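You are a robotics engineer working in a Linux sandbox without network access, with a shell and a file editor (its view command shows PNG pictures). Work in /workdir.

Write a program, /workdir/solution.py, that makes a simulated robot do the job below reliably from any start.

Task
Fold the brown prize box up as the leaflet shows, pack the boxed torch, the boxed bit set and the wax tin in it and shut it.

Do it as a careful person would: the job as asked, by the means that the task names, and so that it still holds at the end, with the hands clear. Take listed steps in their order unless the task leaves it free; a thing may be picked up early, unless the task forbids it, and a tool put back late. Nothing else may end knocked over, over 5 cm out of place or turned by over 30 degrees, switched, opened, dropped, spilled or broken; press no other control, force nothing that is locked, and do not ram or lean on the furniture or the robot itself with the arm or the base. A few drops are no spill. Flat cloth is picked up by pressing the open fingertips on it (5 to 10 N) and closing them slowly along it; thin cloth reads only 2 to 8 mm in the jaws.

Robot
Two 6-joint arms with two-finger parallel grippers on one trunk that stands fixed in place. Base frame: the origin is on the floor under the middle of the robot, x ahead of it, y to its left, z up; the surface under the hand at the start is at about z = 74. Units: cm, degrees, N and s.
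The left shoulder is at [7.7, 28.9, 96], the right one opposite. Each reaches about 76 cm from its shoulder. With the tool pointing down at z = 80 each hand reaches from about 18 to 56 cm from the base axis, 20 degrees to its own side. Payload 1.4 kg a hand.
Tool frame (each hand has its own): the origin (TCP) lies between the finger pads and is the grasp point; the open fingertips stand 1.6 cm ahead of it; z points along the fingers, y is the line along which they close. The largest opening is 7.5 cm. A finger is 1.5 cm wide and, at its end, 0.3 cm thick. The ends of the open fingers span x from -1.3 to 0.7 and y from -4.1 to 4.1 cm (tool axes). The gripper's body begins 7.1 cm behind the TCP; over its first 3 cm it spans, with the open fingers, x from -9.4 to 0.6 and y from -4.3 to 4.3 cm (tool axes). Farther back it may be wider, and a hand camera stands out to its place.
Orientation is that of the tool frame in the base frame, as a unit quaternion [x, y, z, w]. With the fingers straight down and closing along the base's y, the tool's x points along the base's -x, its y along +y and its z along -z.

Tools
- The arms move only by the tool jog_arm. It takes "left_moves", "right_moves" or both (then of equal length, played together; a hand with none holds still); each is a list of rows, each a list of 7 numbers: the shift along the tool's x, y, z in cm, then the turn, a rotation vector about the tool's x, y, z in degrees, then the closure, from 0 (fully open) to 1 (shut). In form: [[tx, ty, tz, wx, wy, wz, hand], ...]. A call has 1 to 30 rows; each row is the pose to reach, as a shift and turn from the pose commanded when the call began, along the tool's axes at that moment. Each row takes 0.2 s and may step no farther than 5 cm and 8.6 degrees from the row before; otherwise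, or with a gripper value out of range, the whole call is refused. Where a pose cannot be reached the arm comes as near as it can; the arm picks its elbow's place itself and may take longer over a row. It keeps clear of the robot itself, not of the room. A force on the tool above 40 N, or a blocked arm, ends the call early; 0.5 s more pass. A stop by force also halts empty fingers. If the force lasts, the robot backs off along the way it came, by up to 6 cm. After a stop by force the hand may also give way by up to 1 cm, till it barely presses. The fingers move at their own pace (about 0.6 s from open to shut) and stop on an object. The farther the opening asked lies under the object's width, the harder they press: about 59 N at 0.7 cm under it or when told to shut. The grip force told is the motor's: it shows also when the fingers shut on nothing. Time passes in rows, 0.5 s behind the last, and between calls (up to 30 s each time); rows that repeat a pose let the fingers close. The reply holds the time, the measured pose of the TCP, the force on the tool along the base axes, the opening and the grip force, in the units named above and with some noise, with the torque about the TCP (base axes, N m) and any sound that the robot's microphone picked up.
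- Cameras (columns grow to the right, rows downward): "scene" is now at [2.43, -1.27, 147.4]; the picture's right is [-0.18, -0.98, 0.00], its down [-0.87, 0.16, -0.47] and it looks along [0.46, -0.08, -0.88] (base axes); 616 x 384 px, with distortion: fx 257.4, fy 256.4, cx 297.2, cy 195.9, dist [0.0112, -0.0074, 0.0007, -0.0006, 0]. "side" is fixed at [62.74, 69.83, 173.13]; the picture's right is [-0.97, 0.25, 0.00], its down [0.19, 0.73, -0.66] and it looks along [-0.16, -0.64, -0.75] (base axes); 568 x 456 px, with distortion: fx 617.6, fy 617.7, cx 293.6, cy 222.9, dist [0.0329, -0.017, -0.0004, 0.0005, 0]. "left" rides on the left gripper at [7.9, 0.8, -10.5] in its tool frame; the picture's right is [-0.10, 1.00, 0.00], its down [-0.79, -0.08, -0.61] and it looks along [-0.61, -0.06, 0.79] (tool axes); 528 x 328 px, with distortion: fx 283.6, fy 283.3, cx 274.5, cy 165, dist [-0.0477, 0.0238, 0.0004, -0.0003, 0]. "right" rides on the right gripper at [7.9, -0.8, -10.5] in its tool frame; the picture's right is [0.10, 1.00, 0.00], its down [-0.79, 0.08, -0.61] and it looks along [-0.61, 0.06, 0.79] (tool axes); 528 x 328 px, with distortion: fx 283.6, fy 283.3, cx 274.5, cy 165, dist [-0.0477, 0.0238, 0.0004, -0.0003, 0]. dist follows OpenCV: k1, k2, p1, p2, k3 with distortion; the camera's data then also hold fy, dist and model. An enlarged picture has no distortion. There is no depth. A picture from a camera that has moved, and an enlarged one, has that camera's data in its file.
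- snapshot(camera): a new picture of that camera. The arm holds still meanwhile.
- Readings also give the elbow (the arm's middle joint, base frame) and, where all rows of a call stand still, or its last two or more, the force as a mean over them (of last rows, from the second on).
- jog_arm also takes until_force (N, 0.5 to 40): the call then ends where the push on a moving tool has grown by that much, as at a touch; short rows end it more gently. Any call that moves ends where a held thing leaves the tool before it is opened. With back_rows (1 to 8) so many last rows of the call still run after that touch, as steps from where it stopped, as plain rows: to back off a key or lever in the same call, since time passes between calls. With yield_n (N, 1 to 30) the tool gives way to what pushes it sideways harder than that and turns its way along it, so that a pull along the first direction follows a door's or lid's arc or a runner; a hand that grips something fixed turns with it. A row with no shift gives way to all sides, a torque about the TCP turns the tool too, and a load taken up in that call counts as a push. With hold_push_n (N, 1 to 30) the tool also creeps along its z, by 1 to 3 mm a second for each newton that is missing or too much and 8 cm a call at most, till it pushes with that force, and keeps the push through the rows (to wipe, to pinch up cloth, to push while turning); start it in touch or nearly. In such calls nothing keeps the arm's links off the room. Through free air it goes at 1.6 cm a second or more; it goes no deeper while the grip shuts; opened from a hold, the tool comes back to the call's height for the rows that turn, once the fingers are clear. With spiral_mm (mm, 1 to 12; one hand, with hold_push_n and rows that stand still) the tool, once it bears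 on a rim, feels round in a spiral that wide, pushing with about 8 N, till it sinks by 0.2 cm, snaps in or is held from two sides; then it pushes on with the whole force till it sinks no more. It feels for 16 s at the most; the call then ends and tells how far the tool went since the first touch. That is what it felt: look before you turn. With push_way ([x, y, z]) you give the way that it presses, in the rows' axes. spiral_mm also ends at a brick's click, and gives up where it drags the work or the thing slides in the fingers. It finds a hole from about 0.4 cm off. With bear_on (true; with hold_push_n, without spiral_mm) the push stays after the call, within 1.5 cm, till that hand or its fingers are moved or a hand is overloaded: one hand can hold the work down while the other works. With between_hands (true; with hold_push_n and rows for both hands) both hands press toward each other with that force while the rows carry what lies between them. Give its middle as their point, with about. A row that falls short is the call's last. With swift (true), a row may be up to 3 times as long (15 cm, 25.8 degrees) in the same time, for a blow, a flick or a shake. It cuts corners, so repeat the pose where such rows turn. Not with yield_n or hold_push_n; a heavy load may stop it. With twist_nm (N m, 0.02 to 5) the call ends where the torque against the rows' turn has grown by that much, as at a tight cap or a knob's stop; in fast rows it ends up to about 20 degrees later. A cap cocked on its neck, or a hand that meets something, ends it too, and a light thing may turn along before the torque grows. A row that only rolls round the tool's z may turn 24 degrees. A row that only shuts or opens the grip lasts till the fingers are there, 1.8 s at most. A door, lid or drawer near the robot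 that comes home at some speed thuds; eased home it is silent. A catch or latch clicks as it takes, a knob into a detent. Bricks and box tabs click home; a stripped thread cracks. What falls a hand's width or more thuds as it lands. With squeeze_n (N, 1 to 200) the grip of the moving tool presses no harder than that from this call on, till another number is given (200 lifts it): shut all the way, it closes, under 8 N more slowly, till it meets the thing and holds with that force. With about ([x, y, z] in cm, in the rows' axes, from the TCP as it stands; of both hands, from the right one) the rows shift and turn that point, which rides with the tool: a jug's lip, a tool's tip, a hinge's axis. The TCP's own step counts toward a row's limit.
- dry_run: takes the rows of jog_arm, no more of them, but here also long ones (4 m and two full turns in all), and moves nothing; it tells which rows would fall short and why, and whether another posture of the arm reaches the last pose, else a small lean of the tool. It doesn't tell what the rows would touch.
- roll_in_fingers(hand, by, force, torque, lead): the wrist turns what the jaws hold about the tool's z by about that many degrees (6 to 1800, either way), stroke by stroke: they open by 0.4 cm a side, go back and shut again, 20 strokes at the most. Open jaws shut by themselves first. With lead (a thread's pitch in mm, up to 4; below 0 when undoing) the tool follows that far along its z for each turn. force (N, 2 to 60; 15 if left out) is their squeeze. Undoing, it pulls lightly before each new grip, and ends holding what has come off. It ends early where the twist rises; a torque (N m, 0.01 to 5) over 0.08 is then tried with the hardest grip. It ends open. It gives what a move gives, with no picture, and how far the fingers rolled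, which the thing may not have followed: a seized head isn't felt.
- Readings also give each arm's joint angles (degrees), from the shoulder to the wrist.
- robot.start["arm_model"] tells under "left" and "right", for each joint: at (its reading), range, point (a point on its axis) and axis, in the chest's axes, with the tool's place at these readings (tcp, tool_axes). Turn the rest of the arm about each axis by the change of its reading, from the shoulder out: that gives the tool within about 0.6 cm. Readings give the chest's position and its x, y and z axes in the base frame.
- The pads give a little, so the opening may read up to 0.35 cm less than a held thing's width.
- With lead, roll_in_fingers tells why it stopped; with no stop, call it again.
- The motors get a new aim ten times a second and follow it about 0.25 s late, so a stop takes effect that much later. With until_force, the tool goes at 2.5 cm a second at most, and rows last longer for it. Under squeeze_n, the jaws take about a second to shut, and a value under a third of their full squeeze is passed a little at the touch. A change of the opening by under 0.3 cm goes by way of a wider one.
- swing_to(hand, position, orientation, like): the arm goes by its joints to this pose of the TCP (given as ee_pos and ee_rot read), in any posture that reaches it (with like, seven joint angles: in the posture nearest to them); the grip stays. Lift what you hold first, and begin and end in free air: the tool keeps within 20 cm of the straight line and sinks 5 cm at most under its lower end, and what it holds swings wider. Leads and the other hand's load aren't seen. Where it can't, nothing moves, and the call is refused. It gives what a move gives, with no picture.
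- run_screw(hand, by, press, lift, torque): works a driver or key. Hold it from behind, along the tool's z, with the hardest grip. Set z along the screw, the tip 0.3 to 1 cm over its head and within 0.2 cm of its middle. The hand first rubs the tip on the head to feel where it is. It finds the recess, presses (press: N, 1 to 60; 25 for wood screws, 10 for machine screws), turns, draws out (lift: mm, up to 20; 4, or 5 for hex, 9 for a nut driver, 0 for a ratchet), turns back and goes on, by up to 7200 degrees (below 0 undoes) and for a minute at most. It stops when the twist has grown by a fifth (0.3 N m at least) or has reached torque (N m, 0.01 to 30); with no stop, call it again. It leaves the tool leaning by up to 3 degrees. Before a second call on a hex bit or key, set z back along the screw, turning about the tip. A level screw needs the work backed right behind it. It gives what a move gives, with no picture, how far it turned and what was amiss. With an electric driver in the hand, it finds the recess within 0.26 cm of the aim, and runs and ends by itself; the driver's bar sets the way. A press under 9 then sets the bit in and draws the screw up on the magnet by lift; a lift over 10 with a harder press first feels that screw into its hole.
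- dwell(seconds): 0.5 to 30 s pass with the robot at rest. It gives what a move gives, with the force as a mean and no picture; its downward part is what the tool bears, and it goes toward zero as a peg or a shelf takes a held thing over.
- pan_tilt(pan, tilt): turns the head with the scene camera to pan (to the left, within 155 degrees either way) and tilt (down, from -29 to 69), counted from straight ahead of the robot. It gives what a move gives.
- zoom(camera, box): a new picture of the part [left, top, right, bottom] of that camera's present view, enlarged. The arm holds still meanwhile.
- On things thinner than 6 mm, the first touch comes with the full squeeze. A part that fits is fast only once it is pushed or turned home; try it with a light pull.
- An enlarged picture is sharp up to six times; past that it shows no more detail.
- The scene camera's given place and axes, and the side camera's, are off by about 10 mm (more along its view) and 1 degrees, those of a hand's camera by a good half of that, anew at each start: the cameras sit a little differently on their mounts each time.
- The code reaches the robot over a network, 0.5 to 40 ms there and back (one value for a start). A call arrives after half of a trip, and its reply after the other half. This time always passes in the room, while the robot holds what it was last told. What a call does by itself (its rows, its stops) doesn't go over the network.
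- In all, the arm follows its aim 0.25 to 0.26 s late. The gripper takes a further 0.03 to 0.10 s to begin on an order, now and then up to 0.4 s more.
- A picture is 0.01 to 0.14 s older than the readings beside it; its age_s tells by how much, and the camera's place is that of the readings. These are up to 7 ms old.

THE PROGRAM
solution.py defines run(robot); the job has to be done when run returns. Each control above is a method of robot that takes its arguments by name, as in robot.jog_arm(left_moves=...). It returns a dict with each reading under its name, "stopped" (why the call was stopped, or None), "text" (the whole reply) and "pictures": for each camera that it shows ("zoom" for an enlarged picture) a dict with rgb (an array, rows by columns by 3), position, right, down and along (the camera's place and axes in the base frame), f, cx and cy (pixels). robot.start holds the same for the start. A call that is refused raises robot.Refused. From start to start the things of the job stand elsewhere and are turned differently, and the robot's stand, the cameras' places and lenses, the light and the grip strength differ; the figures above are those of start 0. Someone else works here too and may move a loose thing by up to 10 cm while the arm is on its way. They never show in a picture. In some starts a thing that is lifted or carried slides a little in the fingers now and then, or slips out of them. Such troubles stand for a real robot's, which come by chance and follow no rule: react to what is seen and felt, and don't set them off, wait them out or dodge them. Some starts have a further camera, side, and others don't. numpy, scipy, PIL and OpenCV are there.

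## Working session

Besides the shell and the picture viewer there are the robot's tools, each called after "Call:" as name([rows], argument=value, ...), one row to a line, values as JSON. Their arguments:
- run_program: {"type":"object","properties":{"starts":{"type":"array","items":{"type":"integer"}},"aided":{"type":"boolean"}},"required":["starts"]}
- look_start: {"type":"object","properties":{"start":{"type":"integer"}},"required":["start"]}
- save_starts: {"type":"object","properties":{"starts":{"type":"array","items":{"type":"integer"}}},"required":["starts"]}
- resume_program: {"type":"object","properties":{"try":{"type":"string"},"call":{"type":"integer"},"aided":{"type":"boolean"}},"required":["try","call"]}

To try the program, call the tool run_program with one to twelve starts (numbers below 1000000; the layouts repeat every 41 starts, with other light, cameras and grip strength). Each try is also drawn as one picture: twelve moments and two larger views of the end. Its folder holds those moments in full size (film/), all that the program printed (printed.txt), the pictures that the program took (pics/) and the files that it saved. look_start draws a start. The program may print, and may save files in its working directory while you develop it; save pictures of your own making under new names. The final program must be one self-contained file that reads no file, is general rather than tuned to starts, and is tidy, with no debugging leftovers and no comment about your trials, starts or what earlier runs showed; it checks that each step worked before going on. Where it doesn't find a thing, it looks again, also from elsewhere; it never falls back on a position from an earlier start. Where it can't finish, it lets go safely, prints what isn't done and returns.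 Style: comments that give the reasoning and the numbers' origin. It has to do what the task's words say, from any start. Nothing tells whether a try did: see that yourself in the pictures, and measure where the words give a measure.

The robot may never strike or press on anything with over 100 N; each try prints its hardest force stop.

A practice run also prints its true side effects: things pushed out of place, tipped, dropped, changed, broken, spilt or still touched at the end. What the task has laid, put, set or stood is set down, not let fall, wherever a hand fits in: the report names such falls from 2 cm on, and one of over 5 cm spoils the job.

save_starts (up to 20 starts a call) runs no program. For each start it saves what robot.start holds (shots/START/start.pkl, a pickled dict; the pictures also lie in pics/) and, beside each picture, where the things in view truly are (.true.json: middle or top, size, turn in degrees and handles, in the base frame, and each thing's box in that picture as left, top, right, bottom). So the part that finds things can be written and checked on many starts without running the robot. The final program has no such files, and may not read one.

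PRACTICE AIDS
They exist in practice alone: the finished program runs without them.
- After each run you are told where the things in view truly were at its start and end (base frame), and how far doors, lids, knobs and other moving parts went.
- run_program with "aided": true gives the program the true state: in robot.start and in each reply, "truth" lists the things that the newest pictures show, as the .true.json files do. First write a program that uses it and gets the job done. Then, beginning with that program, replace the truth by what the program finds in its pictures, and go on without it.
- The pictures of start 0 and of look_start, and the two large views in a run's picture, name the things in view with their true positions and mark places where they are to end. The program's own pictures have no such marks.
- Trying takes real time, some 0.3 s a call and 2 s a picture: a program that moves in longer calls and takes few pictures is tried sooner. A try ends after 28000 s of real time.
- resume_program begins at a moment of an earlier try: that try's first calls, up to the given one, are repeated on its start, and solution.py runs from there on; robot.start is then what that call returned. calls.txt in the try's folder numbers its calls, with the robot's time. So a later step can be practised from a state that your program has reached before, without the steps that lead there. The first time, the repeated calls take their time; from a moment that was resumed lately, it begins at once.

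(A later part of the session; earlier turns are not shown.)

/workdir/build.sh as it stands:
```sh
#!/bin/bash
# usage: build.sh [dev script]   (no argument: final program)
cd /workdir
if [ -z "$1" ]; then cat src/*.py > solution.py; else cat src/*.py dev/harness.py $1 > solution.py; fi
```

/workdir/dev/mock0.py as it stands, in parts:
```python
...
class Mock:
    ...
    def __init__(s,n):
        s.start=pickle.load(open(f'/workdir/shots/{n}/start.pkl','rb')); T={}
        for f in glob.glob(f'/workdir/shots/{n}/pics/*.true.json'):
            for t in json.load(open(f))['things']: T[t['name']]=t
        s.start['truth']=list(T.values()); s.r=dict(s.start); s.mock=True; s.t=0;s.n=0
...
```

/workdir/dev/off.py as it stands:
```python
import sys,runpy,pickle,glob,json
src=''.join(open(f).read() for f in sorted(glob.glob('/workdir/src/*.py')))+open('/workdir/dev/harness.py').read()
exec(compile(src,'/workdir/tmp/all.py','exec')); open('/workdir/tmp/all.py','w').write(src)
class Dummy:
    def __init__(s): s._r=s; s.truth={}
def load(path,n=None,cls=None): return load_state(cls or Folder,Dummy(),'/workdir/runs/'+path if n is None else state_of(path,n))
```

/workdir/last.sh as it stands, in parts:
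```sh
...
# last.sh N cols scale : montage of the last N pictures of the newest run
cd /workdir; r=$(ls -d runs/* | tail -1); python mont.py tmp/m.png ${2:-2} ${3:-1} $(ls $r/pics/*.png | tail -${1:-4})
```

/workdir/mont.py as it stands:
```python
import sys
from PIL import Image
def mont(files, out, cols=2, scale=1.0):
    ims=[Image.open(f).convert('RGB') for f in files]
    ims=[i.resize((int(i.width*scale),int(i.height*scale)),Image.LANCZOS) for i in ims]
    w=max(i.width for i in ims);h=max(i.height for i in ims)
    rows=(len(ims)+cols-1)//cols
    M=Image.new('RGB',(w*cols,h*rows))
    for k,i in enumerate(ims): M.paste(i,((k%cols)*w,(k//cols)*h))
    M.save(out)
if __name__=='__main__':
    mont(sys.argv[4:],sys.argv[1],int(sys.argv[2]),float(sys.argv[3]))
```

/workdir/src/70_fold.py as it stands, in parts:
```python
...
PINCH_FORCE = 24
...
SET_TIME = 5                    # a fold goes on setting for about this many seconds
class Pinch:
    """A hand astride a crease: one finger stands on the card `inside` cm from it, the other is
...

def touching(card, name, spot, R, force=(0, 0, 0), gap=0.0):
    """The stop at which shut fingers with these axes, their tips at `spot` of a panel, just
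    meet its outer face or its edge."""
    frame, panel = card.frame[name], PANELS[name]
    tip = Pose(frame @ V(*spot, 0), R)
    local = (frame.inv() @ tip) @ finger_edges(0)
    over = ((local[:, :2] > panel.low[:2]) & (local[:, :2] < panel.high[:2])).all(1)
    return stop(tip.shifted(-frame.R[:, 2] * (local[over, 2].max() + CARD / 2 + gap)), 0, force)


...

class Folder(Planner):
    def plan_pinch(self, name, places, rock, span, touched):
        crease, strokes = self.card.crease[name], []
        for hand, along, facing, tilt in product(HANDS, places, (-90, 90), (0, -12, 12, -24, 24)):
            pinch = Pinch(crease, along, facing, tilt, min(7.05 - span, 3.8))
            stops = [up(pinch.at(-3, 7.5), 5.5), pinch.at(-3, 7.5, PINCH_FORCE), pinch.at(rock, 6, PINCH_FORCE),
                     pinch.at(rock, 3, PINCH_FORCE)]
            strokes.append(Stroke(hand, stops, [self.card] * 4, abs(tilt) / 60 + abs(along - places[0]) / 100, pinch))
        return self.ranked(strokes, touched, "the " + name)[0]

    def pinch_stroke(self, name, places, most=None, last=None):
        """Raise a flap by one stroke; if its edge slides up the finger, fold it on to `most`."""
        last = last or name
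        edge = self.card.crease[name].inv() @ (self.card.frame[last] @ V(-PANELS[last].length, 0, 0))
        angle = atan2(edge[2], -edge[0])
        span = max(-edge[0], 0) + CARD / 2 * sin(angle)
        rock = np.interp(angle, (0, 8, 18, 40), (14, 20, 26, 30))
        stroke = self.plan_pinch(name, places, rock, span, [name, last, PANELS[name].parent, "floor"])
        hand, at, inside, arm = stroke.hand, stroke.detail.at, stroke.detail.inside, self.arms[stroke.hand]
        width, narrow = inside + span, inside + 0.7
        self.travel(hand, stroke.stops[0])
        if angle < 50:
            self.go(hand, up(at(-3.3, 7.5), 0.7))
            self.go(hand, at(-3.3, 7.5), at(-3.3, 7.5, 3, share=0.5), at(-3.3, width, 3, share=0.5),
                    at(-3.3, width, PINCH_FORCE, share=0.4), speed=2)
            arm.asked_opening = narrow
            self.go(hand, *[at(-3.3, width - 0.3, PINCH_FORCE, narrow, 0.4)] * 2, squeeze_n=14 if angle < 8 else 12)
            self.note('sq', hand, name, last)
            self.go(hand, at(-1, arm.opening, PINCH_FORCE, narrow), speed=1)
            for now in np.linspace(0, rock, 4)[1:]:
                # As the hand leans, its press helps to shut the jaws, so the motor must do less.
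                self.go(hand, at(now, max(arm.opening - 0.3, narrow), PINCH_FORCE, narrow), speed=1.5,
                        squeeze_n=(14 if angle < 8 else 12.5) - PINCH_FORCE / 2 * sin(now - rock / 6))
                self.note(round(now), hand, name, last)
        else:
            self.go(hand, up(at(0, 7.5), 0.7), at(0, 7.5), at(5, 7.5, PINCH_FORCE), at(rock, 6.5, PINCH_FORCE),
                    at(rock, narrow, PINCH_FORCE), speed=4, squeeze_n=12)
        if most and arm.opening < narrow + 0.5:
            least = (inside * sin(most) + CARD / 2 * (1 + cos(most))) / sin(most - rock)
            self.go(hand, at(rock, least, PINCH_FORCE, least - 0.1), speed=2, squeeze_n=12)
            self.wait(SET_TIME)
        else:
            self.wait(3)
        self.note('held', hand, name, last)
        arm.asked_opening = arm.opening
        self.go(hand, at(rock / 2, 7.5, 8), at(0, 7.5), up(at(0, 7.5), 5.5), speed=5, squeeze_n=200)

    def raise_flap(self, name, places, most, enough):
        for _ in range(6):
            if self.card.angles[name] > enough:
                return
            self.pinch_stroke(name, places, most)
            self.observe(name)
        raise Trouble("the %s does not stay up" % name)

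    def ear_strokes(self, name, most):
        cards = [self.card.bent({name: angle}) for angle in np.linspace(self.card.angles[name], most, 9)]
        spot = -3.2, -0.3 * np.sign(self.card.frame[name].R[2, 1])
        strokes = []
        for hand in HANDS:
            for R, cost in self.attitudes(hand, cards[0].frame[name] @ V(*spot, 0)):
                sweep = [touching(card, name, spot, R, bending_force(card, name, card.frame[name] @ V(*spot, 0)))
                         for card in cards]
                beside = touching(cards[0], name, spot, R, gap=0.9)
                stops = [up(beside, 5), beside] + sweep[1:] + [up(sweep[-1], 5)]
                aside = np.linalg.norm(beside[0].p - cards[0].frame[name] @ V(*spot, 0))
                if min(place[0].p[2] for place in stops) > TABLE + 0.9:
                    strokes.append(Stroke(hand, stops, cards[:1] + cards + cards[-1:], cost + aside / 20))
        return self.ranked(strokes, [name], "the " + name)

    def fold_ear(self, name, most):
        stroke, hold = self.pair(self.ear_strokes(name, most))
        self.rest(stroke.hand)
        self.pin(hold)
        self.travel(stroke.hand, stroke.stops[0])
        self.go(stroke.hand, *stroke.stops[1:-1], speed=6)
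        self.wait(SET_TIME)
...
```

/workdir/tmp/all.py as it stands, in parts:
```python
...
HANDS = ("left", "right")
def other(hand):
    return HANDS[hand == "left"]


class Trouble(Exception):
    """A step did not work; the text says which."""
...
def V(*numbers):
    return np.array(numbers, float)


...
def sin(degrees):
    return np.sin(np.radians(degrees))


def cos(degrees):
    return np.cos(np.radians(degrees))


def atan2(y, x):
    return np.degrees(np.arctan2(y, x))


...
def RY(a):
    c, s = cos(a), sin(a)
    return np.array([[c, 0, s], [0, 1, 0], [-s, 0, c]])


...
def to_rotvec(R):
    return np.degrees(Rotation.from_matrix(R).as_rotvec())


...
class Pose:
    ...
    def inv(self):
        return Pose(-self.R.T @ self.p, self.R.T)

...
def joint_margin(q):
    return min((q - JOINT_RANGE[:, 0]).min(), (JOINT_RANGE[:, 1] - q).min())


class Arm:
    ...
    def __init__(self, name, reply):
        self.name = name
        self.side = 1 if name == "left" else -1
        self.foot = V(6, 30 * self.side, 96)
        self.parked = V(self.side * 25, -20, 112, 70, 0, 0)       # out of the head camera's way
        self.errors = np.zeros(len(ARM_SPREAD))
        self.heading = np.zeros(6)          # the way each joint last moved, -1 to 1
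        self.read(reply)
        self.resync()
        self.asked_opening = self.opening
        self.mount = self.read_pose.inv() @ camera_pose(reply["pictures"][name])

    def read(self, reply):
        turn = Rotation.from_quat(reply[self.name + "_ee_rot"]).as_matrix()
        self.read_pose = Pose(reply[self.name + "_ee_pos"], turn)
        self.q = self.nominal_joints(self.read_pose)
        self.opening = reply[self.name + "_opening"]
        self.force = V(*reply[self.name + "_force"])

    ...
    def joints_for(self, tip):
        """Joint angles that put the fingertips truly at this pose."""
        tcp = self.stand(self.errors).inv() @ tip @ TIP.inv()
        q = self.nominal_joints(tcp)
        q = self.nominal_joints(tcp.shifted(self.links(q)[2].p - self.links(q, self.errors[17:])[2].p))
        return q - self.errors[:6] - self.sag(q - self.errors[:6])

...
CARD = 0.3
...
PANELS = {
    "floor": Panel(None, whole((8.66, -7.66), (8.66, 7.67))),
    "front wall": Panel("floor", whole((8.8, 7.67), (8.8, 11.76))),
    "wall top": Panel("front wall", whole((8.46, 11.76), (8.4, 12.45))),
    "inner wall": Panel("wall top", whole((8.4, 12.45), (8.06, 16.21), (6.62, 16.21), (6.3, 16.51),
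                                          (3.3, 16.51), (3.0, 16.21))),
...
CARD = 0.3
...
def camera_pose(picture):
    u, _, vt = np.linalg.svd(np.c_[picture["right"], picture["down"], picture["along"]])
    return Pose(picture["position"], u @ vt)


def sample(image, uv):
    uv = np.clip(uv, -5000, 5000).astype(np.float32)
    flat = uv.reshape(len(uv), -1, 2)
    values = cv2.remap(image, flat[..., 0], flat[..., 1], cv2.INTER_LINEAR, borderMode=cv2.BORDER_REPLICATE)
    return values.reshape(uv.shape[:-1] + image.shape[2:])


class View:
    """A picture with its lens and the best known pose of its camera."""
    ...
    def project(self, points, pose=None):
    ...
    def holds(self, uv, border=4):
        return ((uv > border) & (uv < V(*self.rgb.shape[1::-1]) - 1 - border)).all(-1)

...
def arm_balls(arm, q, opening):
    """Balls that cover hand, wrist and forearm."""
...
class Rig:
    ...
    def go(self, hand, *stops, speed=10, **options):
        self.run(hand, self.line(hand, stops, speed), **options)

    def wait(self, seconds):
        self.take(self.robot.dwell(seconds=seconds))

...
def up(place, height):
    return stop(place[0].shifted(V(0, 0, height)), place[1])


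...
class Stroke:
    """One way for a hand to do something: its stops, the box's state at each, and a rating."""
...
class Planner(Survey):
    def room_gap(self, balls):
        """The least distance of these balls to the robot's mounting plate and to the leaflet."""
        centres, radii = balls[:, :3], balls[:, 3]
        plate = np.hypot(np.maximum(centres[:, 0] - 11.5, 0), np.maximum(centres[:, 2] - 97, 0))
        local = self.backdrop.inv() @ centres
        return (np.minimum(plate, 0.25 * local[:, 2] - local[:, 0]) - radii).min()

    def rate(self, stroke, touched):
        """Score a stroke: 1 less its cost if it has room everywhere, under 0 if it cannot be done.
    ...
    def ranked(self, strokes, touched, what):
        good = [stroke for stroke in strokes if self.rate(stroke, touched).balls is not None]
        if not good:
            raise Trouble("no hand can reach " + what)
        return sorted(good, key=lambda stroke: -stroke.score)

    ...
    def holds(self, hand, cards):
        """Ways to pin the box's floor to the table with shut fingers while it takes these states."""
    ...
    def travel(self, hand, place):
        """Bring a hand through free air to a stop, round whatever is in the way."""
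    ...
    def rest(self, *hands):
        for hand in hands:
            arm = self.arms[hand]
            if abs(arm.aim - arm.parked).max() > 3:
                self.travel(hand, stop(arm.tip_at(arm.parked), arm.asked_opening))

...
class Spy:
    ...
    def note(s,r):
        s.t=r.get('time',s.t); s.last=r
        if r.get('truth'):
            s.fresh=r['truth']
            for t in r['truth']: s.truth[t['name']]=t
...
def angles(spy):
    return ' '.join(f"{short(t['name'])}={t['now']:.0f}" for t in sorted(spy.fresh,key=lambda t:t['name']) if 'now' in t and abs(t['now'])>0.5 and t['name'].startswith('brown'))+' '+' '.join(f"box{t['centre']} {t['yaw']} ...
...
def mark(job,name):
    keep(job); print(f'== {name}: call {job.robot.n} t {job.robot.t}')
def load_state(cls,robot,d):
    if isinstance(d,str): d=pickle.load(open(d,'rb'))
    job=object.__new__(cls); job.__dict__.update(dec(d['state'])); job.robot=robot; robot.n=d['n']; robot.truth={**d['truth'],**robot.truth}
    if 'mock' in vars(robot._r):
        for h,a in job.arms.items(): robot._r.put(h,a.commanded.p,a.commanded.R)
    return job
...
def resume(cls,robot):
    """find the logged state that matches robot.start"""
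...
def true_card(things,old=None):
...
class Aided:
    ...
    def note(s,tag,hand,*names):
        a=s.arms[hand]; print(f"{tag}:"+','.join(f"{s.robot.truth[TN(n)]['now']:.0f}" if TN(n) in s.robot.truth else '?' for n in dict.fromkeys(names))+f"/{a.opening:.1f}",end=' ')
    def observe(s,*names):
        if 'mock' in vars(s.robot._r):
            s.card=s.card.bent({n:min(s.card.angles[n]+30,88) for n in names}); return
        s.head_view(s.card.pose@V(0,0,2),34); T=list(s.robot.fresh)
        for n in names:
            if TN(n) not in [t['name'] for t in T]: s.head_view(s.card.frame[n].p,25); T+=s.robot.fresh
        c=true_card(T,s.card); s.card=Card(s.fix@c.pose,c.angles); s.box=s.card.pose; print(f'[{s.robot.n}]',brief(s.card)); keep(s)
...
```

Call:
resume_program(try="runs/010_start16", call=58, aided=true)

```text
start 16: the program crashed; ended at 218 s after 50 calls; force stops 0; side effects: none; picture: runs/029_start16/film.png
truly, at the start (base frame, cm): brown prize box middle [40.1, -11.9, 74.1], turned -177.0 degrees; boxed torch middle [54.6, 19.0, 75.3], turned -179.0 degrees; brown prize box inside top [40.1, -12.1, 74.3], turned -177.0 degrees; boxed bit set middle [30.2, 15.0, 75.0], turned -155.0 degrees; wax tin middle [40.4, 21.6, 75.0], turned 174.0 degrees; brown prize box right side middle [29.4, -12.4, 74.1], turned to 0.0 degrees (shut 90.0, open 0.0); brown prize box right front ear middle [29.0, -2.5, 74.1], turned to -0.0 degrees (shut 90.0, open 0.0); brown prize box right back ear middle [29.8, -22.0, 74.1], turned to 0.0 degrees (shut 90.0, open 0.0); brown prize box front wall middle [39.7, -2.2, 74.1], turned to -0.0 degrees (shut 90.0, open 0.0); steel ball middle [37.3, 32.0, 75.9], turned -90.0 degrees;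 brown prize box wall top middle [39.5, 0.2, 74.1], turned to 0.0 degrees (shut 90.0, open 0.0); brown prize box inner wall middle [39.4, 2.5, 74.1], turned to 0.0 degrees (shut 90.0, open 0.0); steel ball middle [37.3, 36.0, 75.9], turned -90.0 degrees; brown prize box back wall middle [40.5, -21.6, 74.1], turned to -0.0 degrees (shut 90.0, open 0.0); teal cell middle [41.5, 33.8, 75.7], turned -90.0 degrees; thumb nut middle [30.2, 39.5, 74.6], turned -90.0 degrees
truly, at the end (base frame, cm): brown prize box middle [43.4, -12.4, 74.1], turned 179.0 degrees; boxed torch middle [54.6, 19.0, 75.3], turned -179.0 degrees; brown prize box inside top [43.4, -12.6, 74.3], turned 179.0 degrees; boxed bit set middle [30.2, 15.0, 75.0], turned -155.0 degrees; wax tin middle [40.4, 21.6, 75.0], turned 174.0 degrees; brown prize box right side middle [33.4, -12.2, 75.8], turned to 51.7 degrees (shut 90.0, open 0.0); brown prize box right front ear middle [33.6, -2.3, 75.8], turned to 0.0 degrees (shut 90.0, open 0.0); brown prize box right back ear middle [33.3, -21.9, 75.8], turned to 0.7 degrees (shut 90.0, open 0.0); brown prize box front wall middle [43.5, -2.7, 74.2], turned to 0.5 degrees (shut 90.0, open 0.0); brown prize box back wall middle [43.2, -22.1, 74.2], turned to 0.1 degrees (shut 90.0, open 0.0); brown prize box wall top middle [43.6, -0.3, 74.2], turned to -0.0 degrees (shut 90.0, open 0.0); brown prize box inner wall middle [43.6, 2.1, 74.2], turned to -0.0 degrees (shut 90.0, open 0.0); brown prize box right lid wing middle [33.3, -31.4, 74.2], turned to 0.1 degrees (shut 90.0, open 0.0); brown prize box left side middle [54.1, -12.6, 74.2], turned to 0.3 degrees (shut 90.0, open 0.0); brown prize box lid middle [43.0, -31.3, 74.2], turned to -0.1 degrees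 (shut 90.0, open 0.0); brown prize box left front ear middle [54.2, -2.7, 74.2], turned to 0.1 degrees (shut 90.0, open 0.0)
truly, parts that move: brown prize box right side turns from 90 (shut) to 0 (open) degrees: 0 at the start, 0 to 111.1 on the way, 51.7 at the end; brown prize box right front ear turns from 90 (shut) to 0 (open) degrees: -0 at the start, -0 to -0 on the way, 0 at the end; brown prize box right back ear turns from 90 (shut) to 0 (open) degrees: 0 at the start, 0 to 0.8 on the way, 0.7 at the end; brown prize box front wall turns from 90 (shut) to 0 (open) degrees: -0 at the start, -0 to 0.6 on the way, 0.5 at the end; brown prize box wall top turns from 90 (shut) to 0 (open) degrees: 0 at the start, 0 to 0 on the way, -0 at the end; brown prize box inner wall turns from 90 (shut) to 0 (open) degrees: 0 at the start, 0 to 0 on the way, -0 at the end; brown prize box back wall turns from 90 (shut) to 0 (open) degrees: -0 at the start, -0 to 0.2 on the way, 0.1 at the end; brown prize box right lid wing turns from 90 (shut) to 0 (open) degrees: 0 at the start, 0 to 0.1 on the way, 0.1 at the end
sq:0/6.6 5:13/6.6 9:21/6.5 14:28/6.4 held:29/6.4 [70] (38.9,-12.1,4.2) ns=11
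sq:11/6.5 7:28/6.2 14:40/6.0 22:52/5.7 held:52/5.7 [81] (38.7,-12.1,4.2) ns=26
sq:26/6.4 9:48/5.8 18:66/5.2 27:86/4.2 held:111/2.5 [93] (38.7,-12.2,4.1) ns=63
held:54/4.7 [98] (39.9,-12.3,3.0) ns=54
held:50/4.5 [103] (41.3,-12.4,2.1) ns=50
held:52/4.6 [108] (42.3,-12.5,0.5) ns=52
end call 108 t 217.6 cpu 1
Traceback (most recent call last):
  File "solution.py", line 1093, in run
    try: script(robot)
         ~~~~~~^^^^^^^
  File "solution.py", line 1149, in script
    job.raise_flap('near side',(0,-4,4),131,66); mark(job,'a')
    ~~~~~~~~~~~~~~^^^^^^^^^^^^^^^^^^^^^^^^^^^^^
  File "solution.py", line 999, in raise_flap
    raise Trouble("the %s does not stay up" % name)
<run_path>.Trouble: the near side does not stay up
```

```bash
cd /workdir; python - <<'EOF'
s=open('/workdir/src/70_fold.py').read()
a=s.index("class Folder"); b=s.index("    def ear_strokes")
s=s[:a]+'''class Folder(Planner):
    def plan_pinch(self, name, places, rock, inside, last):
        crease, strokes = self.card.crease[name], []
        for hand, along, facing, tilt in product(HANDS, places, (-90, 90), (0, -12, 12, -24, 24)):
            pinch = Pinch(crease, along, facing, tilt, inside)
            stops = [up(pinch.at(-3, 7.5), 5.5), pinch.at(-3, 7.5, PINCH_FORCE), pinch.at(rock, 5.5, PINCH_FORCE),
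                     pinch.at(rock, 3, PINCH_FORCE)]
            strokes.append(Stroke(hand, stops, [self.card] * 4, abs(tilt) / 60 + abs(along - places[0]) / 100, pinch))
        stroke = self.ranked(strokes, [name, last, PANELS[name].parent, "floor"], "the " + name)[0]
        self.rest(other(stroke.hand))
        self.travel(stroke.hand, stroke.stops[0])
        return stroke.hand, stroke.detail

    def lift_stroke(self, name, places, most=None, last=None):
        """Raise a low flap by its edge; if that slides up the finger, fold it on to `most`."""
        last = last or name
        edge = self.card.crease[name].inv() @ (self.card.frame[last] @ V(-PANELS[last].length, 0, 0))
        angle = atan2(edge[2], -edge[0])
        span = CARD / 2 * sin(angle) - edge[0]
        rock = np.interp(angle, (0, 8, 18), (14, 22, 26))
        hand, pinch = self.plan_pinch(name, places, rock + 6 * (angle > 18), min(7.05 - span, 4), last)
        at, arm = pinch.at, self.arms[hand]
        width, narrow = pinch.inside + span, pinch.inside + 0.2
        self.go(hand, up(at(-3.3, 7.5), 0.7))
        self.go(hand, at(-3.3, 7.5), at(-3.3, 7.5, 3, share=0.5), at(-3.3, width, 3, share=0.5),
                at(-3.3, width, PINCH_FORCE, share=0.4), speed=2)
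        arm.asked_opening = narrow
        self.go(hand, *[at(-3.3, width - 0.3, PINCH_FORCE, narrow, 0.4)] * 2, squeeze_n=14 if angle < 8 else 12)
        self.note('sq', hand, name, last)
        self.go(hand, at(-1, arm.opening, PINCH_FORCE, narrow), speed=1)
        for now in np.linspace(0, rock, 4)[1:]:
            # As the hand leans, its press helps to shut the jaws, so the motor must do less.
            self.go(hand, at(now, max(arm.opening - 0.3, narrow), PINCH_FORCE, narrow), speed=1.5,
                    squeeze_n=(14 if angle < 8 else 12.5) - PINCH_FORCE / 2 * sin(now - rock / 6))
            self.note(round(now), hand, name, last)
        if most and arm.opening < narrow + 1.5:
            arm.asked_opening = arm.opening
            # The squeeze has by now drawn the standing finger about 0.9 cm toward the crease.
            self.go(hand, *pinch.sweep(100, most, pinch.inside - 0.9), speed=2, squeeze_n=16)
            self.wait(SET_TIME)
        else:
            self.wait(3)
        self.note('held', hand, name, last)
        self.leave_pinch(hand, pinch, rock / 2)

    def leave_pinch(self, hand, pinch, rock):
        self.arms[hand].asked_opening = self.arms[hand].opening
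        self.go(hand, pinch.at(rock, 7.5, 8), pinch.at(0, 7.5), up(pinch.at(0, 7.5), 5.5), speed=5, squeeze_n=200)

    def bend_stroke(self, name, places, most):
        """Fold a flap that already stands half way up on to `most`."""
        angle = self.card.angles[name]
        hand, pinch = self.plan_pinch(name, places, 30, min(6.7 - PANELS[name].length * cos(angle), 4.2), name)
        sweep = pinch.sweep(min(angle, 60), most, pinch.inside)
        self.go(hand, up(pinch.at(3, 7.5), 0.7), pinch.at(3, 7.5), pinch.at(6, 7.5, PINCH_FORCE), speed=6)
        self.go(hand, *sweep, speed=2)
        self.wait(SET_TIME)
        self.note('held', hand, name)
        self.leave_pinch(hand, pinch, 8)

    def raise_flap(self, name, places, most, enough):
        for _ in range(6):
            (self.lift_stroke if self.card.angles[name] < 42 else self.bend_stroke)(name, places, most)
            self.observe(name)
            if self.card.angles[name] > enough:
                return
        raise Trouble("the %s does not stay up" % name)

'''+s[b:]
s=s.replace('''

def touching(''','''
    def sweep(self, first, last, inside):
        """Stops that take the outer fingertip round the crease, so that it need not slide on the flap."""
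        radius, stops = min(2.0, inside * sin(33)), []
        for angle in np.linspace(first, last, int((last - first) / 25) + 2):
            x, _, z = V(inside, 0, CARD / 2) - RY(angle) @ V(-radius, 0, -CARD / 2)
            stops.append(self.at(atan2(-z, x), np.hypot(x, z), PINCH_FORCE))
        return stops


def touching(''')
open('/workdir/src/70_fold.py','w').write(s)
EOF
cat > dev/x.py <<'EOF'
class Job(Aided,Folder): pass
def script(robot):
    job=resume(Job,robot)
    job.bend_stroke('near side',(0,-4,4),131); job.observe('near side'); mark(job,'a')
    if robot.n>100: return
    job.raise_flap('far side',(0,-4,4),131,62); mark(job,'b')
    job.fold_ear('near front ear',135); mark(job,'c')
    job.fold_ear('far front ear',135); mark(job,'d')
EOF
./build.sh dev/x.py; python dev/mock0.py 16 29 93| grep -v '>>'
```

```text
held:0/3.3 == a: call 98 t 10.0
sq:0/3.2 5:0/3.2 9:0/3.2 14:0/3.2 held:0/1.7 sq:0/3.7 9:0/3.7 17:0/3.7 26:0/3.7 held:0/2.0 held:0/3.3 == b: call 127 t 72.4
held:-0/0.0 == c: call 134 t 90.6
held:0/0.0 == d: call 142 t 116.29999999999998
end call 142 t 116.29999999999998 cpu 9
mock ok 116.29999999999998 49
```

Call:
resume_program(try="runs/029_start16", call=93, aided=true)

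```text
start 16: the program crashed; ended at 219 s after 16 calls; force stops 0; side effects: prize is still touched; picture: runs/030_start16/film.png
truly, at the start (base frame, cm): brown prize box middle [40.1, -11.9, 74.1], turned -177.0 degrees; boxed torch middle [54.6, 19.0, 75.3], turned -179.0 degrees; brown prize box inside top [40.1, -12.1, 74.3], turned -177.0 degrees; boxed bit set middle [30.2, 15.0, 75.0], turned -155.0 degrees; wax tin middle [40.4, 21.6, 75.0], turned 174.0 degrees; brown prize box right side middle [29.4, -12.4, 74.1], turned to 0.0 degrees (shut 90.0, open 0.0); brown prize box right front ear middle [29.0, -2.5, 74.1], turned to -0.0 degrees (shut 90.0, open 0.0); brown prize box right back ear middle [29.8, -22.0, 74.1], turned to 0.0 degrees (shut 90.0, open 0.0); brown prize box front wall middle [39.7, -2.2, 74.1], turned to -0.0 degrees (shut 90.0, open 0.0); steel ball middle [37.3, 32.0, 75.9], turned -90.0 degrees; brown prize box wall top middle [39.5, 0.2, 74.1], turned to 0.0 degrees (shut 90.0, open 0.0); brown prize box inner wall middle [39.4, 2.5, 74.1], turned to 0.0 degrees (shut 90.0, open 0.0); steel ball middle [37.3, 36.0, 75.9], turned -90.0 degrees; brown prize box back wall middle [40.5, -21.6, 74.1], turned to -0.0 degrees (shut 90.0, open 0.0); teal cell middle [41.5, 33.8, 75.7], turned -90.0 degrees; thumb nut middle [30.2, 39.5, 74.6], turned -90.0 degrees
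truly, at the end (base frame, cm): brown prize box middle [40.1, -11.9, 74.1], turned -178.0 degrees; boxed torch middle [54.6, 19.0, 75.3], turned -179.0 degrees; brown prize box inside top [40.1, -12.1, 74.3], turned -178.0 degrees; boxed bit set middle [30.2, 15.0, 75.0], turned -155.0 degrees; wax tin middle [40.4, 21.6, 75.0], turned 174.0 degrees; brown prize box left front ear middle [50.4, -1.6, 74.2], turned to 0.2 degrees (shut 90.0, open 0.0); brown prize box left side middle [50.8, -11.5, 74.2], turned to 0.1 degrees (shut 90.0, open 0.0); brown prize box front wall middle [39.7, -2.2, 74.2], turned to 0.3 degrees (shut 90.0, open 0.0); brown prize box wall top middle [39.6, 0.2, 74.2], turned to -0.0 degrees (shut 90.0, open 0.0); brown prize box inner wall middle [39.5, 2.6, 74.2], turned to -0.0 degrees (shut 90.0, open 0.0); brown prize box left back ear middle [51.1, -21.1, 74.2], turned to 0.1 degrees (shut 90.0, open 0.0); brown prize box right front ear middle [30.3, -2.4, 76.0], turned to 0.0 degrees (shut 90.0, open 0.0); brown prize box back wall middle [40.4, -21.6, 74.1], turned to 0.0 degrees (shut 90.0, open 0.0); brown prize box right side middle [30.6, -12.2, 76.1], turned to 67.3 degrees (shut 90.0, open 0.0); brown prize box right back ear middle [31.0, -21.9, 76.0], turned to 0.7 degrees (shut 90.0, open 0.0); box leaflet middle [65.8, -14.1, 87.3], turned -95.0 degrees
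truly, parts that move: brown prize box right side turns from 90 (shut) to 0 (open) degrees: 0 at the start, 0 to 115 on the way, 67.3 at the end; brown prize box right front ear turns from 90 (shut) to 0 (open) degrees: -0 at the start, -0 to -0 on the way, 0 at the end; brown prize box right back ear turns from 90 (shut) to 0 (open) degrees: 0 at the start, 0 to 0.8 on the way, 0.7 at the end; brown prize box front wall turns from 90 (shut) to 0 (open) degrees: -0 at the start, -0 to 0.3 on the way, 0.3 at the end; brown prize box wall top turns from 90 (shut) to 0 (open) degrees: 0 at the start, 0 to 0 on the way, -0 at the end; brown prize box inner wall turns from 90 (shut) to 0 (open) degrees: 0 at the start, 0 to 0 on the way, -0 at the end; brown prize box back wall turns from 90 (shut) to 0 (open) degrees: -0 at the start, -0 to 0.2 on the way, 0 at the end; brown prize box right lid wing turns from 90 (shut) to 0 (open) degrees: 0 at the start, 0 to 0.1 on the way, 0.1 at the end
resumed 029_start16 93
held:115/3.3 [99] (38.6,-12.1,4.1) ns=67
== a: call 99 t 194.0
sq:0/6.9 5:12/6.8 9:0/4.0 14:0/3.5   >>[109] stopped in row 6 (left hand): the arm was blocked (hand on something outside); the commanded pose is now the measured one
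end call 109 t 219.2 cpu 1
Traceback (most recent call last):
  File "solution.py", line 1114, in run
    try: script(robot)
         ~~~~~~^^^^^^^
  File "solution.py", line 1171, in script
    job.raise_flap('far side',(0,-4,4),131,62); mark(job,'b')
    ~~~~~~~~~~~~~~^^^^^^^^^^^^^^^^^^^^^^^^^^^^
  File "solution.py", line 1016, in raise_flap
    (self.lift_stroke if self.card.angles[name] < 42 else self.bend_stroke)(name, places, most)
    ~~~~~~~~~~~~~~~~~~~~~~~~~~~~~~~~~~~~~~~~~~~~~~~~~~~~~~~~~~~~~~~~~~~~~~~^^^^^^^^^^^^^^^^^^^^
  File "solution.py", line 992, in lift_stroke
    self.go(hand, *pinch.sweep(100, most, pinch.inside - 0.9), speed=2, squeeze_n=16)
    ~~~~~~~^^^^^^^^^^^^^^^^^^^^^^^^^^^^^^^^^^^^^^^^^^^^^^^^^^^^^^^^^^^^^^^^^^^^^^^^^^
  File "solution.py", line 629, in go
    self.run(hand, self.line(hand, stops, speed), **options)
    ~~~~~~~~^^^^^^^^^^^^^^^^^^^^^^^^^^^^^^^^^^^^^^^^^^^^^^^^
  File "solution.py", line 626, in run
    raise Trouble("the %s hand was stopped (%s)" % (hand, why))
<run_path>.Trouble: the left hand was stopped (stopped in row 6 (left hand): the arm was blocked (hand on something outside); the commanded pose is now the measured one)
```

```bash
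cd /workdir; cat >> dev/off.py <<'EOF'
def trace(run,calls,hand):
    S=pickle.load(open(glob.glob(f'/workdir/runs/{run:03d}_*/states.pkl')[0],'rb'))
    for n in calls:
        if n not in S: continue
        j=load_state(Folder,Dummy(),S[n]); a=j.arms[hand]; B=j.card.pose.inv(); t=B@a.tip; g=B@a.target
        c=true_card(S[n]['truth'].values()); d=B@j.fix@c.pose
        print(n,'f-',t@V(0,-a.opening/2,0),'f+',t@V(0,a.opening/2,0),'err',t.p-g.p,to_rotvec(t.R@g.R.T).round(1),'o %.2f/%.2f'%(a.opening,a.asked_opening),'F',(B.R@a.felt).round(0),'box',d.p[:2])
EOF
python -c "
import sys;sys.path.insert(0,'dev')
from off import *
trace(30,range(94,99),'right'); trace(30,range(100,110),'left'); trace(29,range(60,70),'right')"
```

```text
94 f- [-4.46  0.02  5.85] f+ [-11.95   0.06   5.45] err [-0.    0.04  0.04] [ 0.  -0.  -0.3] o 7.50/7.50 F [0. 0. 0.] box [-0.03  0.02]
95 f- [-4.99 -0.19 -0.05] f+ [-12.41  -0.16   0.86] err [-0.52 -0.18 -0.29] [-0.6  1.  -0.2] o 7.47/7.50 F [ -4.  -0. -25.] box [-0.01  0.01]
96 f- [-4.95 -0.12 -0.1 ] f+ [-7.93 -0.12  1.39] err [-0.48 -0.12 -0.38] [-0.7  0.7  0.3] o 3.33/3.34 F [ -1.   0. -21.] box [-0.15  0.07]
97 f- [-4.95 -0.12 -0.1 ] f+ [-7.93 -0.11  1.39] err [-0.48 -0.12 -0.38] [-0.6  0.8  0.2] o 3.33/3.34 F [ -1.   0. -21.] box [-0.15  0.07]
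98 f- [-4.53 -0.01  5.73] f+ [-11.99  -0.01   5.73] err [-0.05 -0.01 -0.07] [-0.1 -0.   0. ] o 7.46/7.50 F [-0.  0.  4.] box [-0.11  0.09]
100 f- [-10.85  46.56  25.29] f+ [-14.2   53.26  25.07] err [-0.65 -0.21 -0.07] [-0.1  0.8  0.3] o 7.50/7.50 F [0. 0. 1.] box [-0.01 -0.  ]
101 f- [6.09 3.84 5.98] f+ [13.59  3.84  5.69] err [ 0.45 -0.16  0.01] [-0.7 -0.8  0. ] o 7.50/7.50 F [-1. -0. -0.] box [-0.01 -0.01]
102 f- [5.66 4.08 1.37] f+ [13.15  4.05  0.96] err [0.01 0.06 0.16] [ 0.1 -0.2 -0.2] o 7.50/7.50 F [ 0. -1. -2.] box [-0.01 -0.01]
103 f- [ 5.47  4.34 -0.36] f+ [12.53  4.33 -0.78] err [-0.17  0.33 -0.89] [ 0.9  0.1 -0.1] o 7.07/7.05 F [ -0.   0. -22.] box [-0.01 -0.01]
104 f- [ 5.45  4.32 -0.43] f+ [12.37  4.31 -0.85] err [-0.11  0.32 -0.97] [ 1.   0.1 -0.2] o 6.93/3.21 F [  0.  -0. -23.] box [ 0.   -0.01]
105 f- [ 5.63  4.36 -0.27] f+ [12.47  4.33 -0.37] err [-0.06  0.34 -0.78] [ 0.9 -0.1 -0.2] o 6.85/3.21 F [  3.  -1. -25.] box [ 0.01 -0.01]
106 f- [ 5.23  4.48 -0.36] f+ [12.01  4.46  0.1 ] err [-0.29  0.47 -0.92] [ 1.   0.8 -0.1] o 6.80/3.21 F [  2.  -1. -24.] box [-0.   -0.01]
107 f- [ 5.6   4.71 -0.32] f+ [9.57 4.68 0.22] err [-1.27  0.7  -1.1 ] [ 2.3  1.7 -0.2] o 4.00/3.21 F [  3.   0. -22.] box [0.13 0.01]
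108 f- [ 5.22  4.65 -0.41] f+ [8.65 4.64 0.37] err [-0.51  0.64 -0.98] [1.5 1.3 0.2] o 3.52/3.21 F [  1.   0. -21.] box [0.17 0.01]
109 f- [6.15 4.2  0.57] f+ [7.64 4.2  1.44] err [0.51 0.2  0.1 ] [-0.1 -1.2  0.1] o 1.73/1.68 F [ -3.   2. -19.] box [ 0.37 -0.  ]
60 f- [-5.68 -0.16  5.73] f+ [-13.17  -0.12   5.34] err [-0.03 -0.14 -0.07] [-0.  -0.  -0.3] o 7.50/7.50 F [-0.  1. -1.] box [ 0. -0.]
61 f- [-5.7  -0.12  0.94] f+ [-13.19  -0.12   0.5 ] err [-0.05 -0.12 -0.06] [-0.  -0.1 -0. ] o 7.50/7.50 F [ 0. -0. -0.] box [ 0. -0.]
62 f- [-6.16 -0.06 -0.02] f+ [-13.23  -0.05  -0.24] err [-0.53 -0.06 -0.23] [-0.1  1.5 -0.1] o 7.07/7.05 F [ -0.  -1. -24.] box [ 0. -0.]
63 f- [-6.34 -0.07 -0.03] f+ [-12.96  -0.08  -0.25] err [-0.63 -0.08 -0.24] [-0.2  1.4  0.1] o 6.62/3.71 F [ -0.  -1. -24.] box [-0.17 -0.  ]
64 f- [-6.41 -0.05 -0.07] f+ [-13.02  -0.06   0.  ] err [-0.75 -0.06 -0.28] [-0.2  1.6  0.1] o 6.61/3.71 F [ -3.  -1. -27.] box [-0.17 -0.  ]
65 f- [-6.25 -0.06 -0.07] f+ [-12.78  -0.07   0.6 ] err [-0.73 -0.07 -0.29] [-0.3  1.2  0.2] o 6.56/3.71 F [ -3.  -1. -25.] box [-0.19 -0.  ]
66 f- [-6.19 -0.   -0.05] f+ [-12.56  -0.01   1.12] err [-0.64 -0.01 -0.27] [-0.3  1.1  0.2] o 6.48/3.71 F [ -3.  -1. -24.] box [-0.19 -0.  ]
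67 f- [-6.12  0.01 -0.07] f+ [-12.28  -0.01   1.58] err [-0.55  0.   -0.29] [-0.   1.1  0.1] o 6.38/3.71 F [ -3.  -0. -22.] box [-0.19 -0.01]
68 f- [-6.12  0.01 -0.07] f+ [-12.27  -0.01   1.6 ] err [-0.55 -0.   -0.28] [-0.1  1.1  0.2] o 6.37/3.71 F [ -3.  -0. -22.] box [-0.18 -0.01]
69 f- [-5.82 -0.08  5.77] f+ [-13.15  -0.07   5.76] err [-0.09 -0.08 -0.04] [-0.2 -0.  -0.1] o 7.33/7.50 F [-0.  0.  4.] box [-0.16 -0.  ]
```

View /workdir/runs/030_start16/film.png

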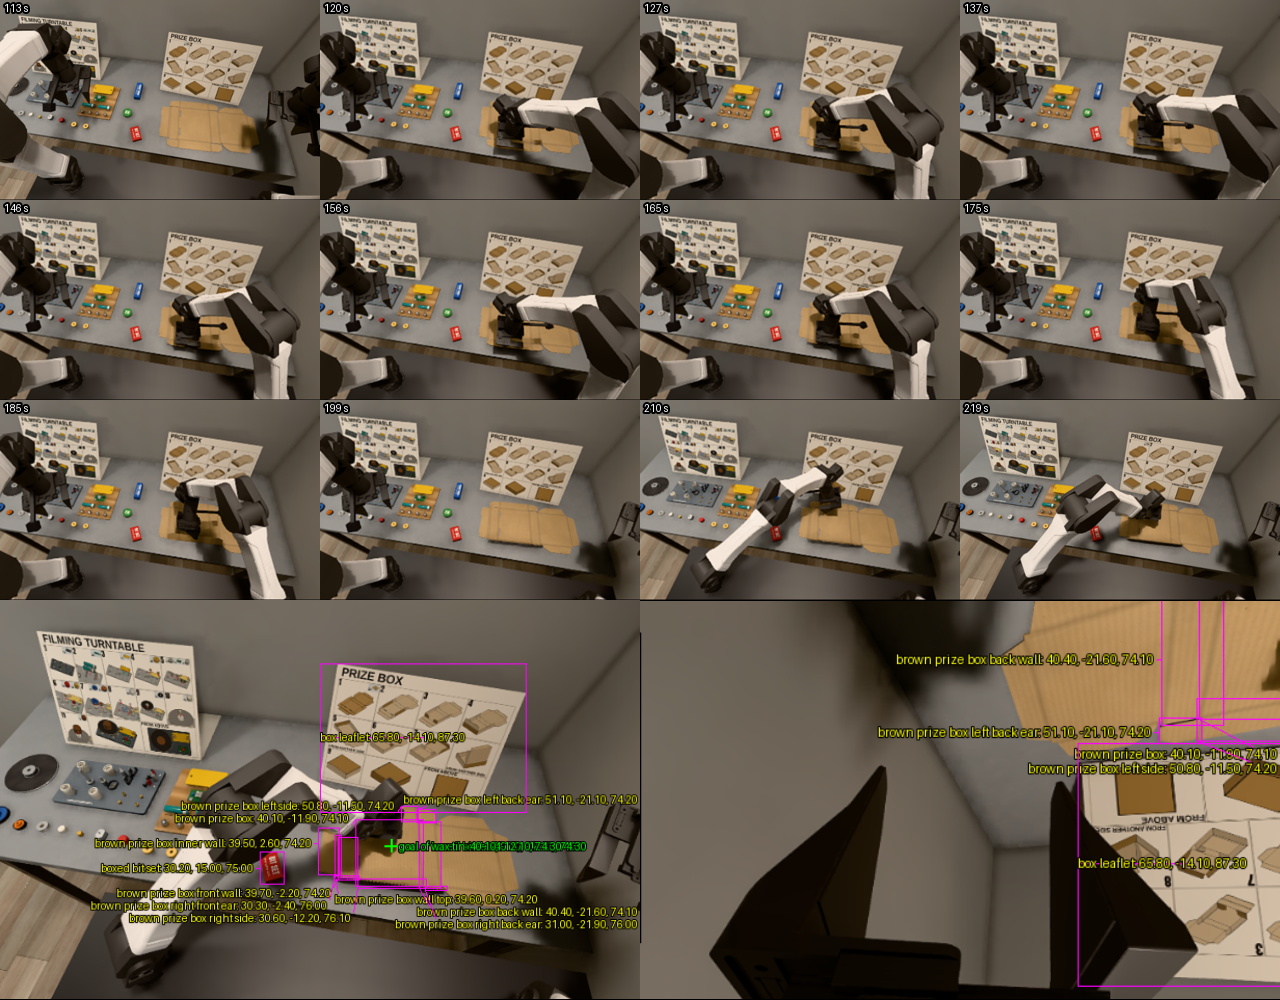

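```bash
cd /workdir; cat > tmp/lay.py <<'EOF'
import sys;sys.path.insert(0,'dev')
from off import *
ims=[]
for n in range(20):
    st=pickle.load(open(f'shots/{n}/start.pkl','rb')); p=st['pictures']['scene']; v=View(p,camera_pose(p))
    X,Y=np.meshgrid(np.arange(80,5,-1/2.6),np.arange(45,-75,-1/2.6),indexing='ij')
    uv=v.project(np.stack([X,Y,0*X+74],-1)); im=(sample(v.rgb,uv)*v.holds(uv,0)[...,None]).astype(np.uint8)
    im=np.clip(im*1.5,0,255).astype(np.uint8).copy()
    for x in (20,40,60):
        for y in (-60,-40,-20,0,20,40): cv2.circle(im,(int((45-y)*2.6),int((80-x)*2.6)),1 if y else 2,(0,255,255),-1)
    cv2.putText(im,str(n),(2,14),0,0.5,(255,255,0),1); ims.append(im)
cv2.imwrite('tmp/m.png',np.vstack([np.hstack(ims[i:i+4]) for i in range(0,20,4)])[...,::-1])
j=load(30,99)
name='far side';crease=j.card.crease[name]
for hand, along, facing, tilt in product(HANDS, (0,-4,4), (-90, 90), (0, -12, 12)):
    pinch = Pinch(crease, along, facing, tilt, 3)
    stops = [up(pinch.at(-3, 7.5), 5.5), pinch.at(-3, 7.5, PINCH_FORCE), pinch.at(14, 5.5, PINCH_FORCE)]
    a=j.arms[hand]; q=a.joints_for(stops[0][0])
    if joint_margin(q)>-3: print(hand,along,facing,tilt,q.round(),round(j.room_gap(arm_balls(a,q,7.5)),1), j.rate(Stroke(hand,stops,[j.card]*3),[name,'floor']).score)
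EOF
python tmp/lay.py
```

```text
right 0 -90 0 [ 17.  50.  72.  60.   4. 106.] 0.8 -inf
right 0 -90 -12 [ 21.  53.  64.  68.  -7. 111.] 1.1 -inf
right 0 -90 12 [ 12.  48.  78.  53.  15. 102.] 0.5 -inf
right 0 90 0 [ 27.  57.  57.  66.   4. -64.] 1.3 -inf
right 0 90 -12 [ 31.  66.  43.  78.  -6. -59.] 1.2 -inf
right 0 90 12 [ 23.  51.  67.  58.  15. -67.] 1.3 -inf
right -4 -90 0 [ 22.  52.  67.  62.   4. 111.] 1.0 -inf
right -4 -90 -12 [ 26.  58.  55.  73.  -7. 116.] 1.3 -inf
right -4 -90 12 [ 17.  50.  75.  53.  15. 107.] 0.7 -inf
right -4 90 0 [ 31.  64.  45.  72.   5. -60.] 1.5 0.0778737469205278
right -4 90 12 [ 27.  55.  60.  60.  15. -63.] 1.5 0.11032043681591268
right 4 -90 0 [ 12.  48.  76.  58.   3. 101.] 0.7 -inf
right 4 -90 -12 [ 17.  50.  70.  65.  -8. 106.] 0.9 -inf
right 4 -90 12 [ 7. 47. 80. 53. 15. 97.] 0.4 -inf
right 4 90 0 [ 23.  53.  65.  63.   4. -68.] 1.0 -inf
right 4 90 -12 [ 27.  60.  56.  71.  -7. -64.] 0.9 -inf
right 4 90 12 [ 18.  49.  72.  57.  15. -72.] 1.1 -inf
```

View /workdir/tmp/m.png

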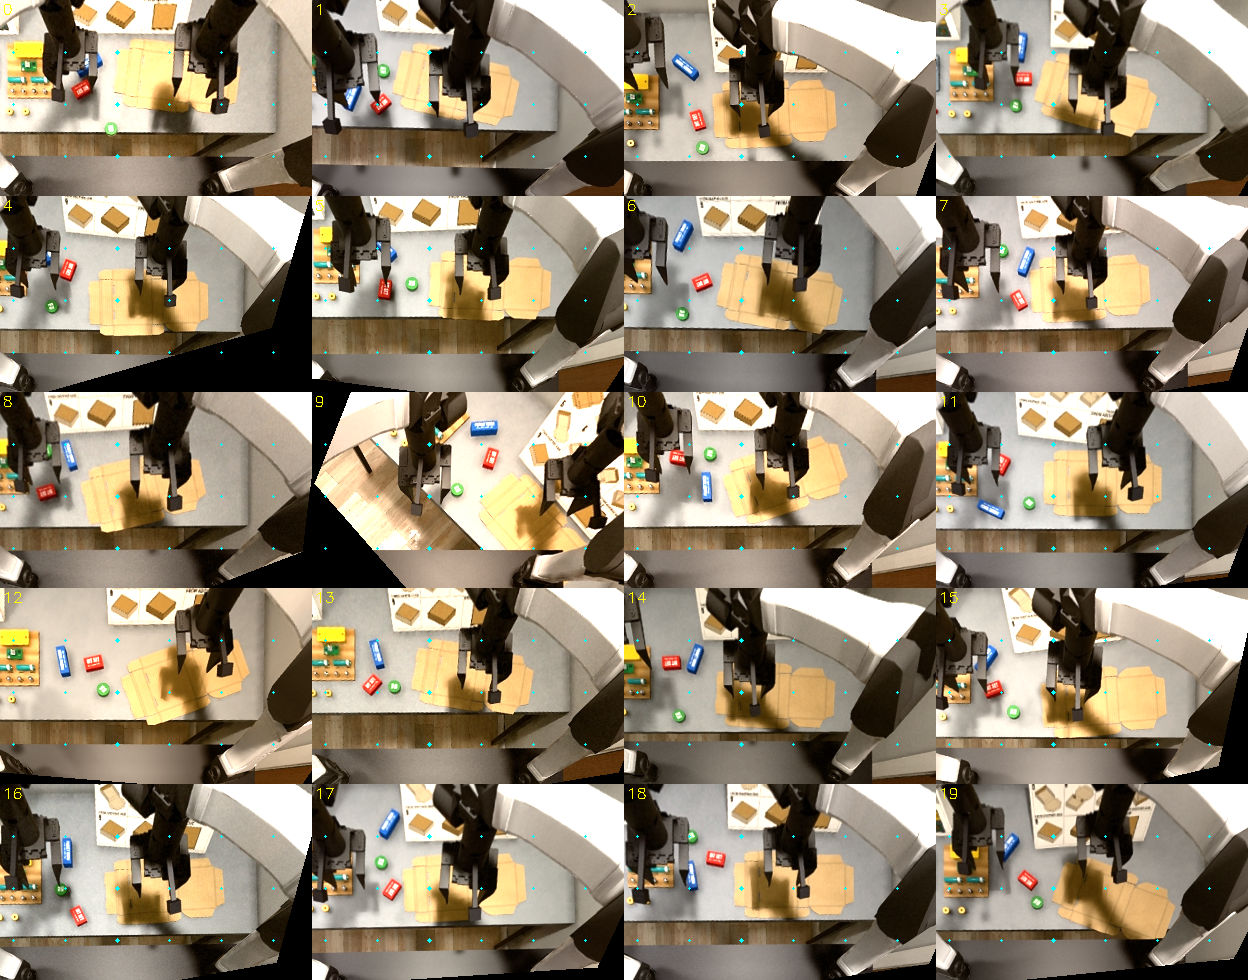

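```bash
cd /workdir; ls runs/029_start16/pics/*.png runs/030_start16/pics/*.png; python mont.py tmp/m.png 2 1 $(ls runs/029_start16/pics/*.png | head -3) runs/030_start16/pics/*.png; python - <<'EOF'
import json,glob
for n in range(20):
    T={}
    for f in glob.glob(f'/workdir/shots/{n}/pics/*.true.json'):
        for t in json.load(open(f))['things']: T[t['name']]=t
    l=T.get('box leaflet'); b=T.get('brown prize box')
    print(n,l and (l['centre'],l['yaw'],l.get('size') if n==0 else '',l.get('tilt') if n==0 else ''),b and (b['centre'][:2],round(b['yaw']%360-180)))
EOF
```

```text
runs/029_start16/pics/091_zoom.png
runs/029_start16/pics/104_zoom.png
runs/029_start16/pics/118_zoom.png
runs/029_start16/pics/124_zoom.png
runs/029_start16/pics/130_zoom.png
runs/029_start16/pics/136_zoom.png
runs/030_start16/pics/119_zoom.png
runs/030_start16/pics/126_zoom.png
0 None ([49.1, -15.5], -7)
1 None ([50.6, -4.4], -11)
2 None ([36.6, -7.3], 3)
3 None ([44.1, -9.5], -16)
4 None ([38.7, -6.0], 2)
5 None ([44.5, -18.5], -3)
6 None ([41.7, -7.8], -10)
7 None ([43.5, -7.5], 3)
8 None ([40.2, -3.1], 12)
9 None ([31.5, -35.4], -49)
10 None ([43.9, -12.5], 17)
11 None ([45.7, -12.9], 0)
12 None ([41.4, -19.1], 20)
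13 None ([47.3, -10.1], -9)
14 None ([37.2, -7.3], -3)
15 None ([36.0, -8.9], 4)
16 None ([40.1, -11.9], 3)
17 None ([42.4, -6.5], 2)
18 None ([41.5, -15.0], 0)
19 None ([35.8, -17.9], -21)
```

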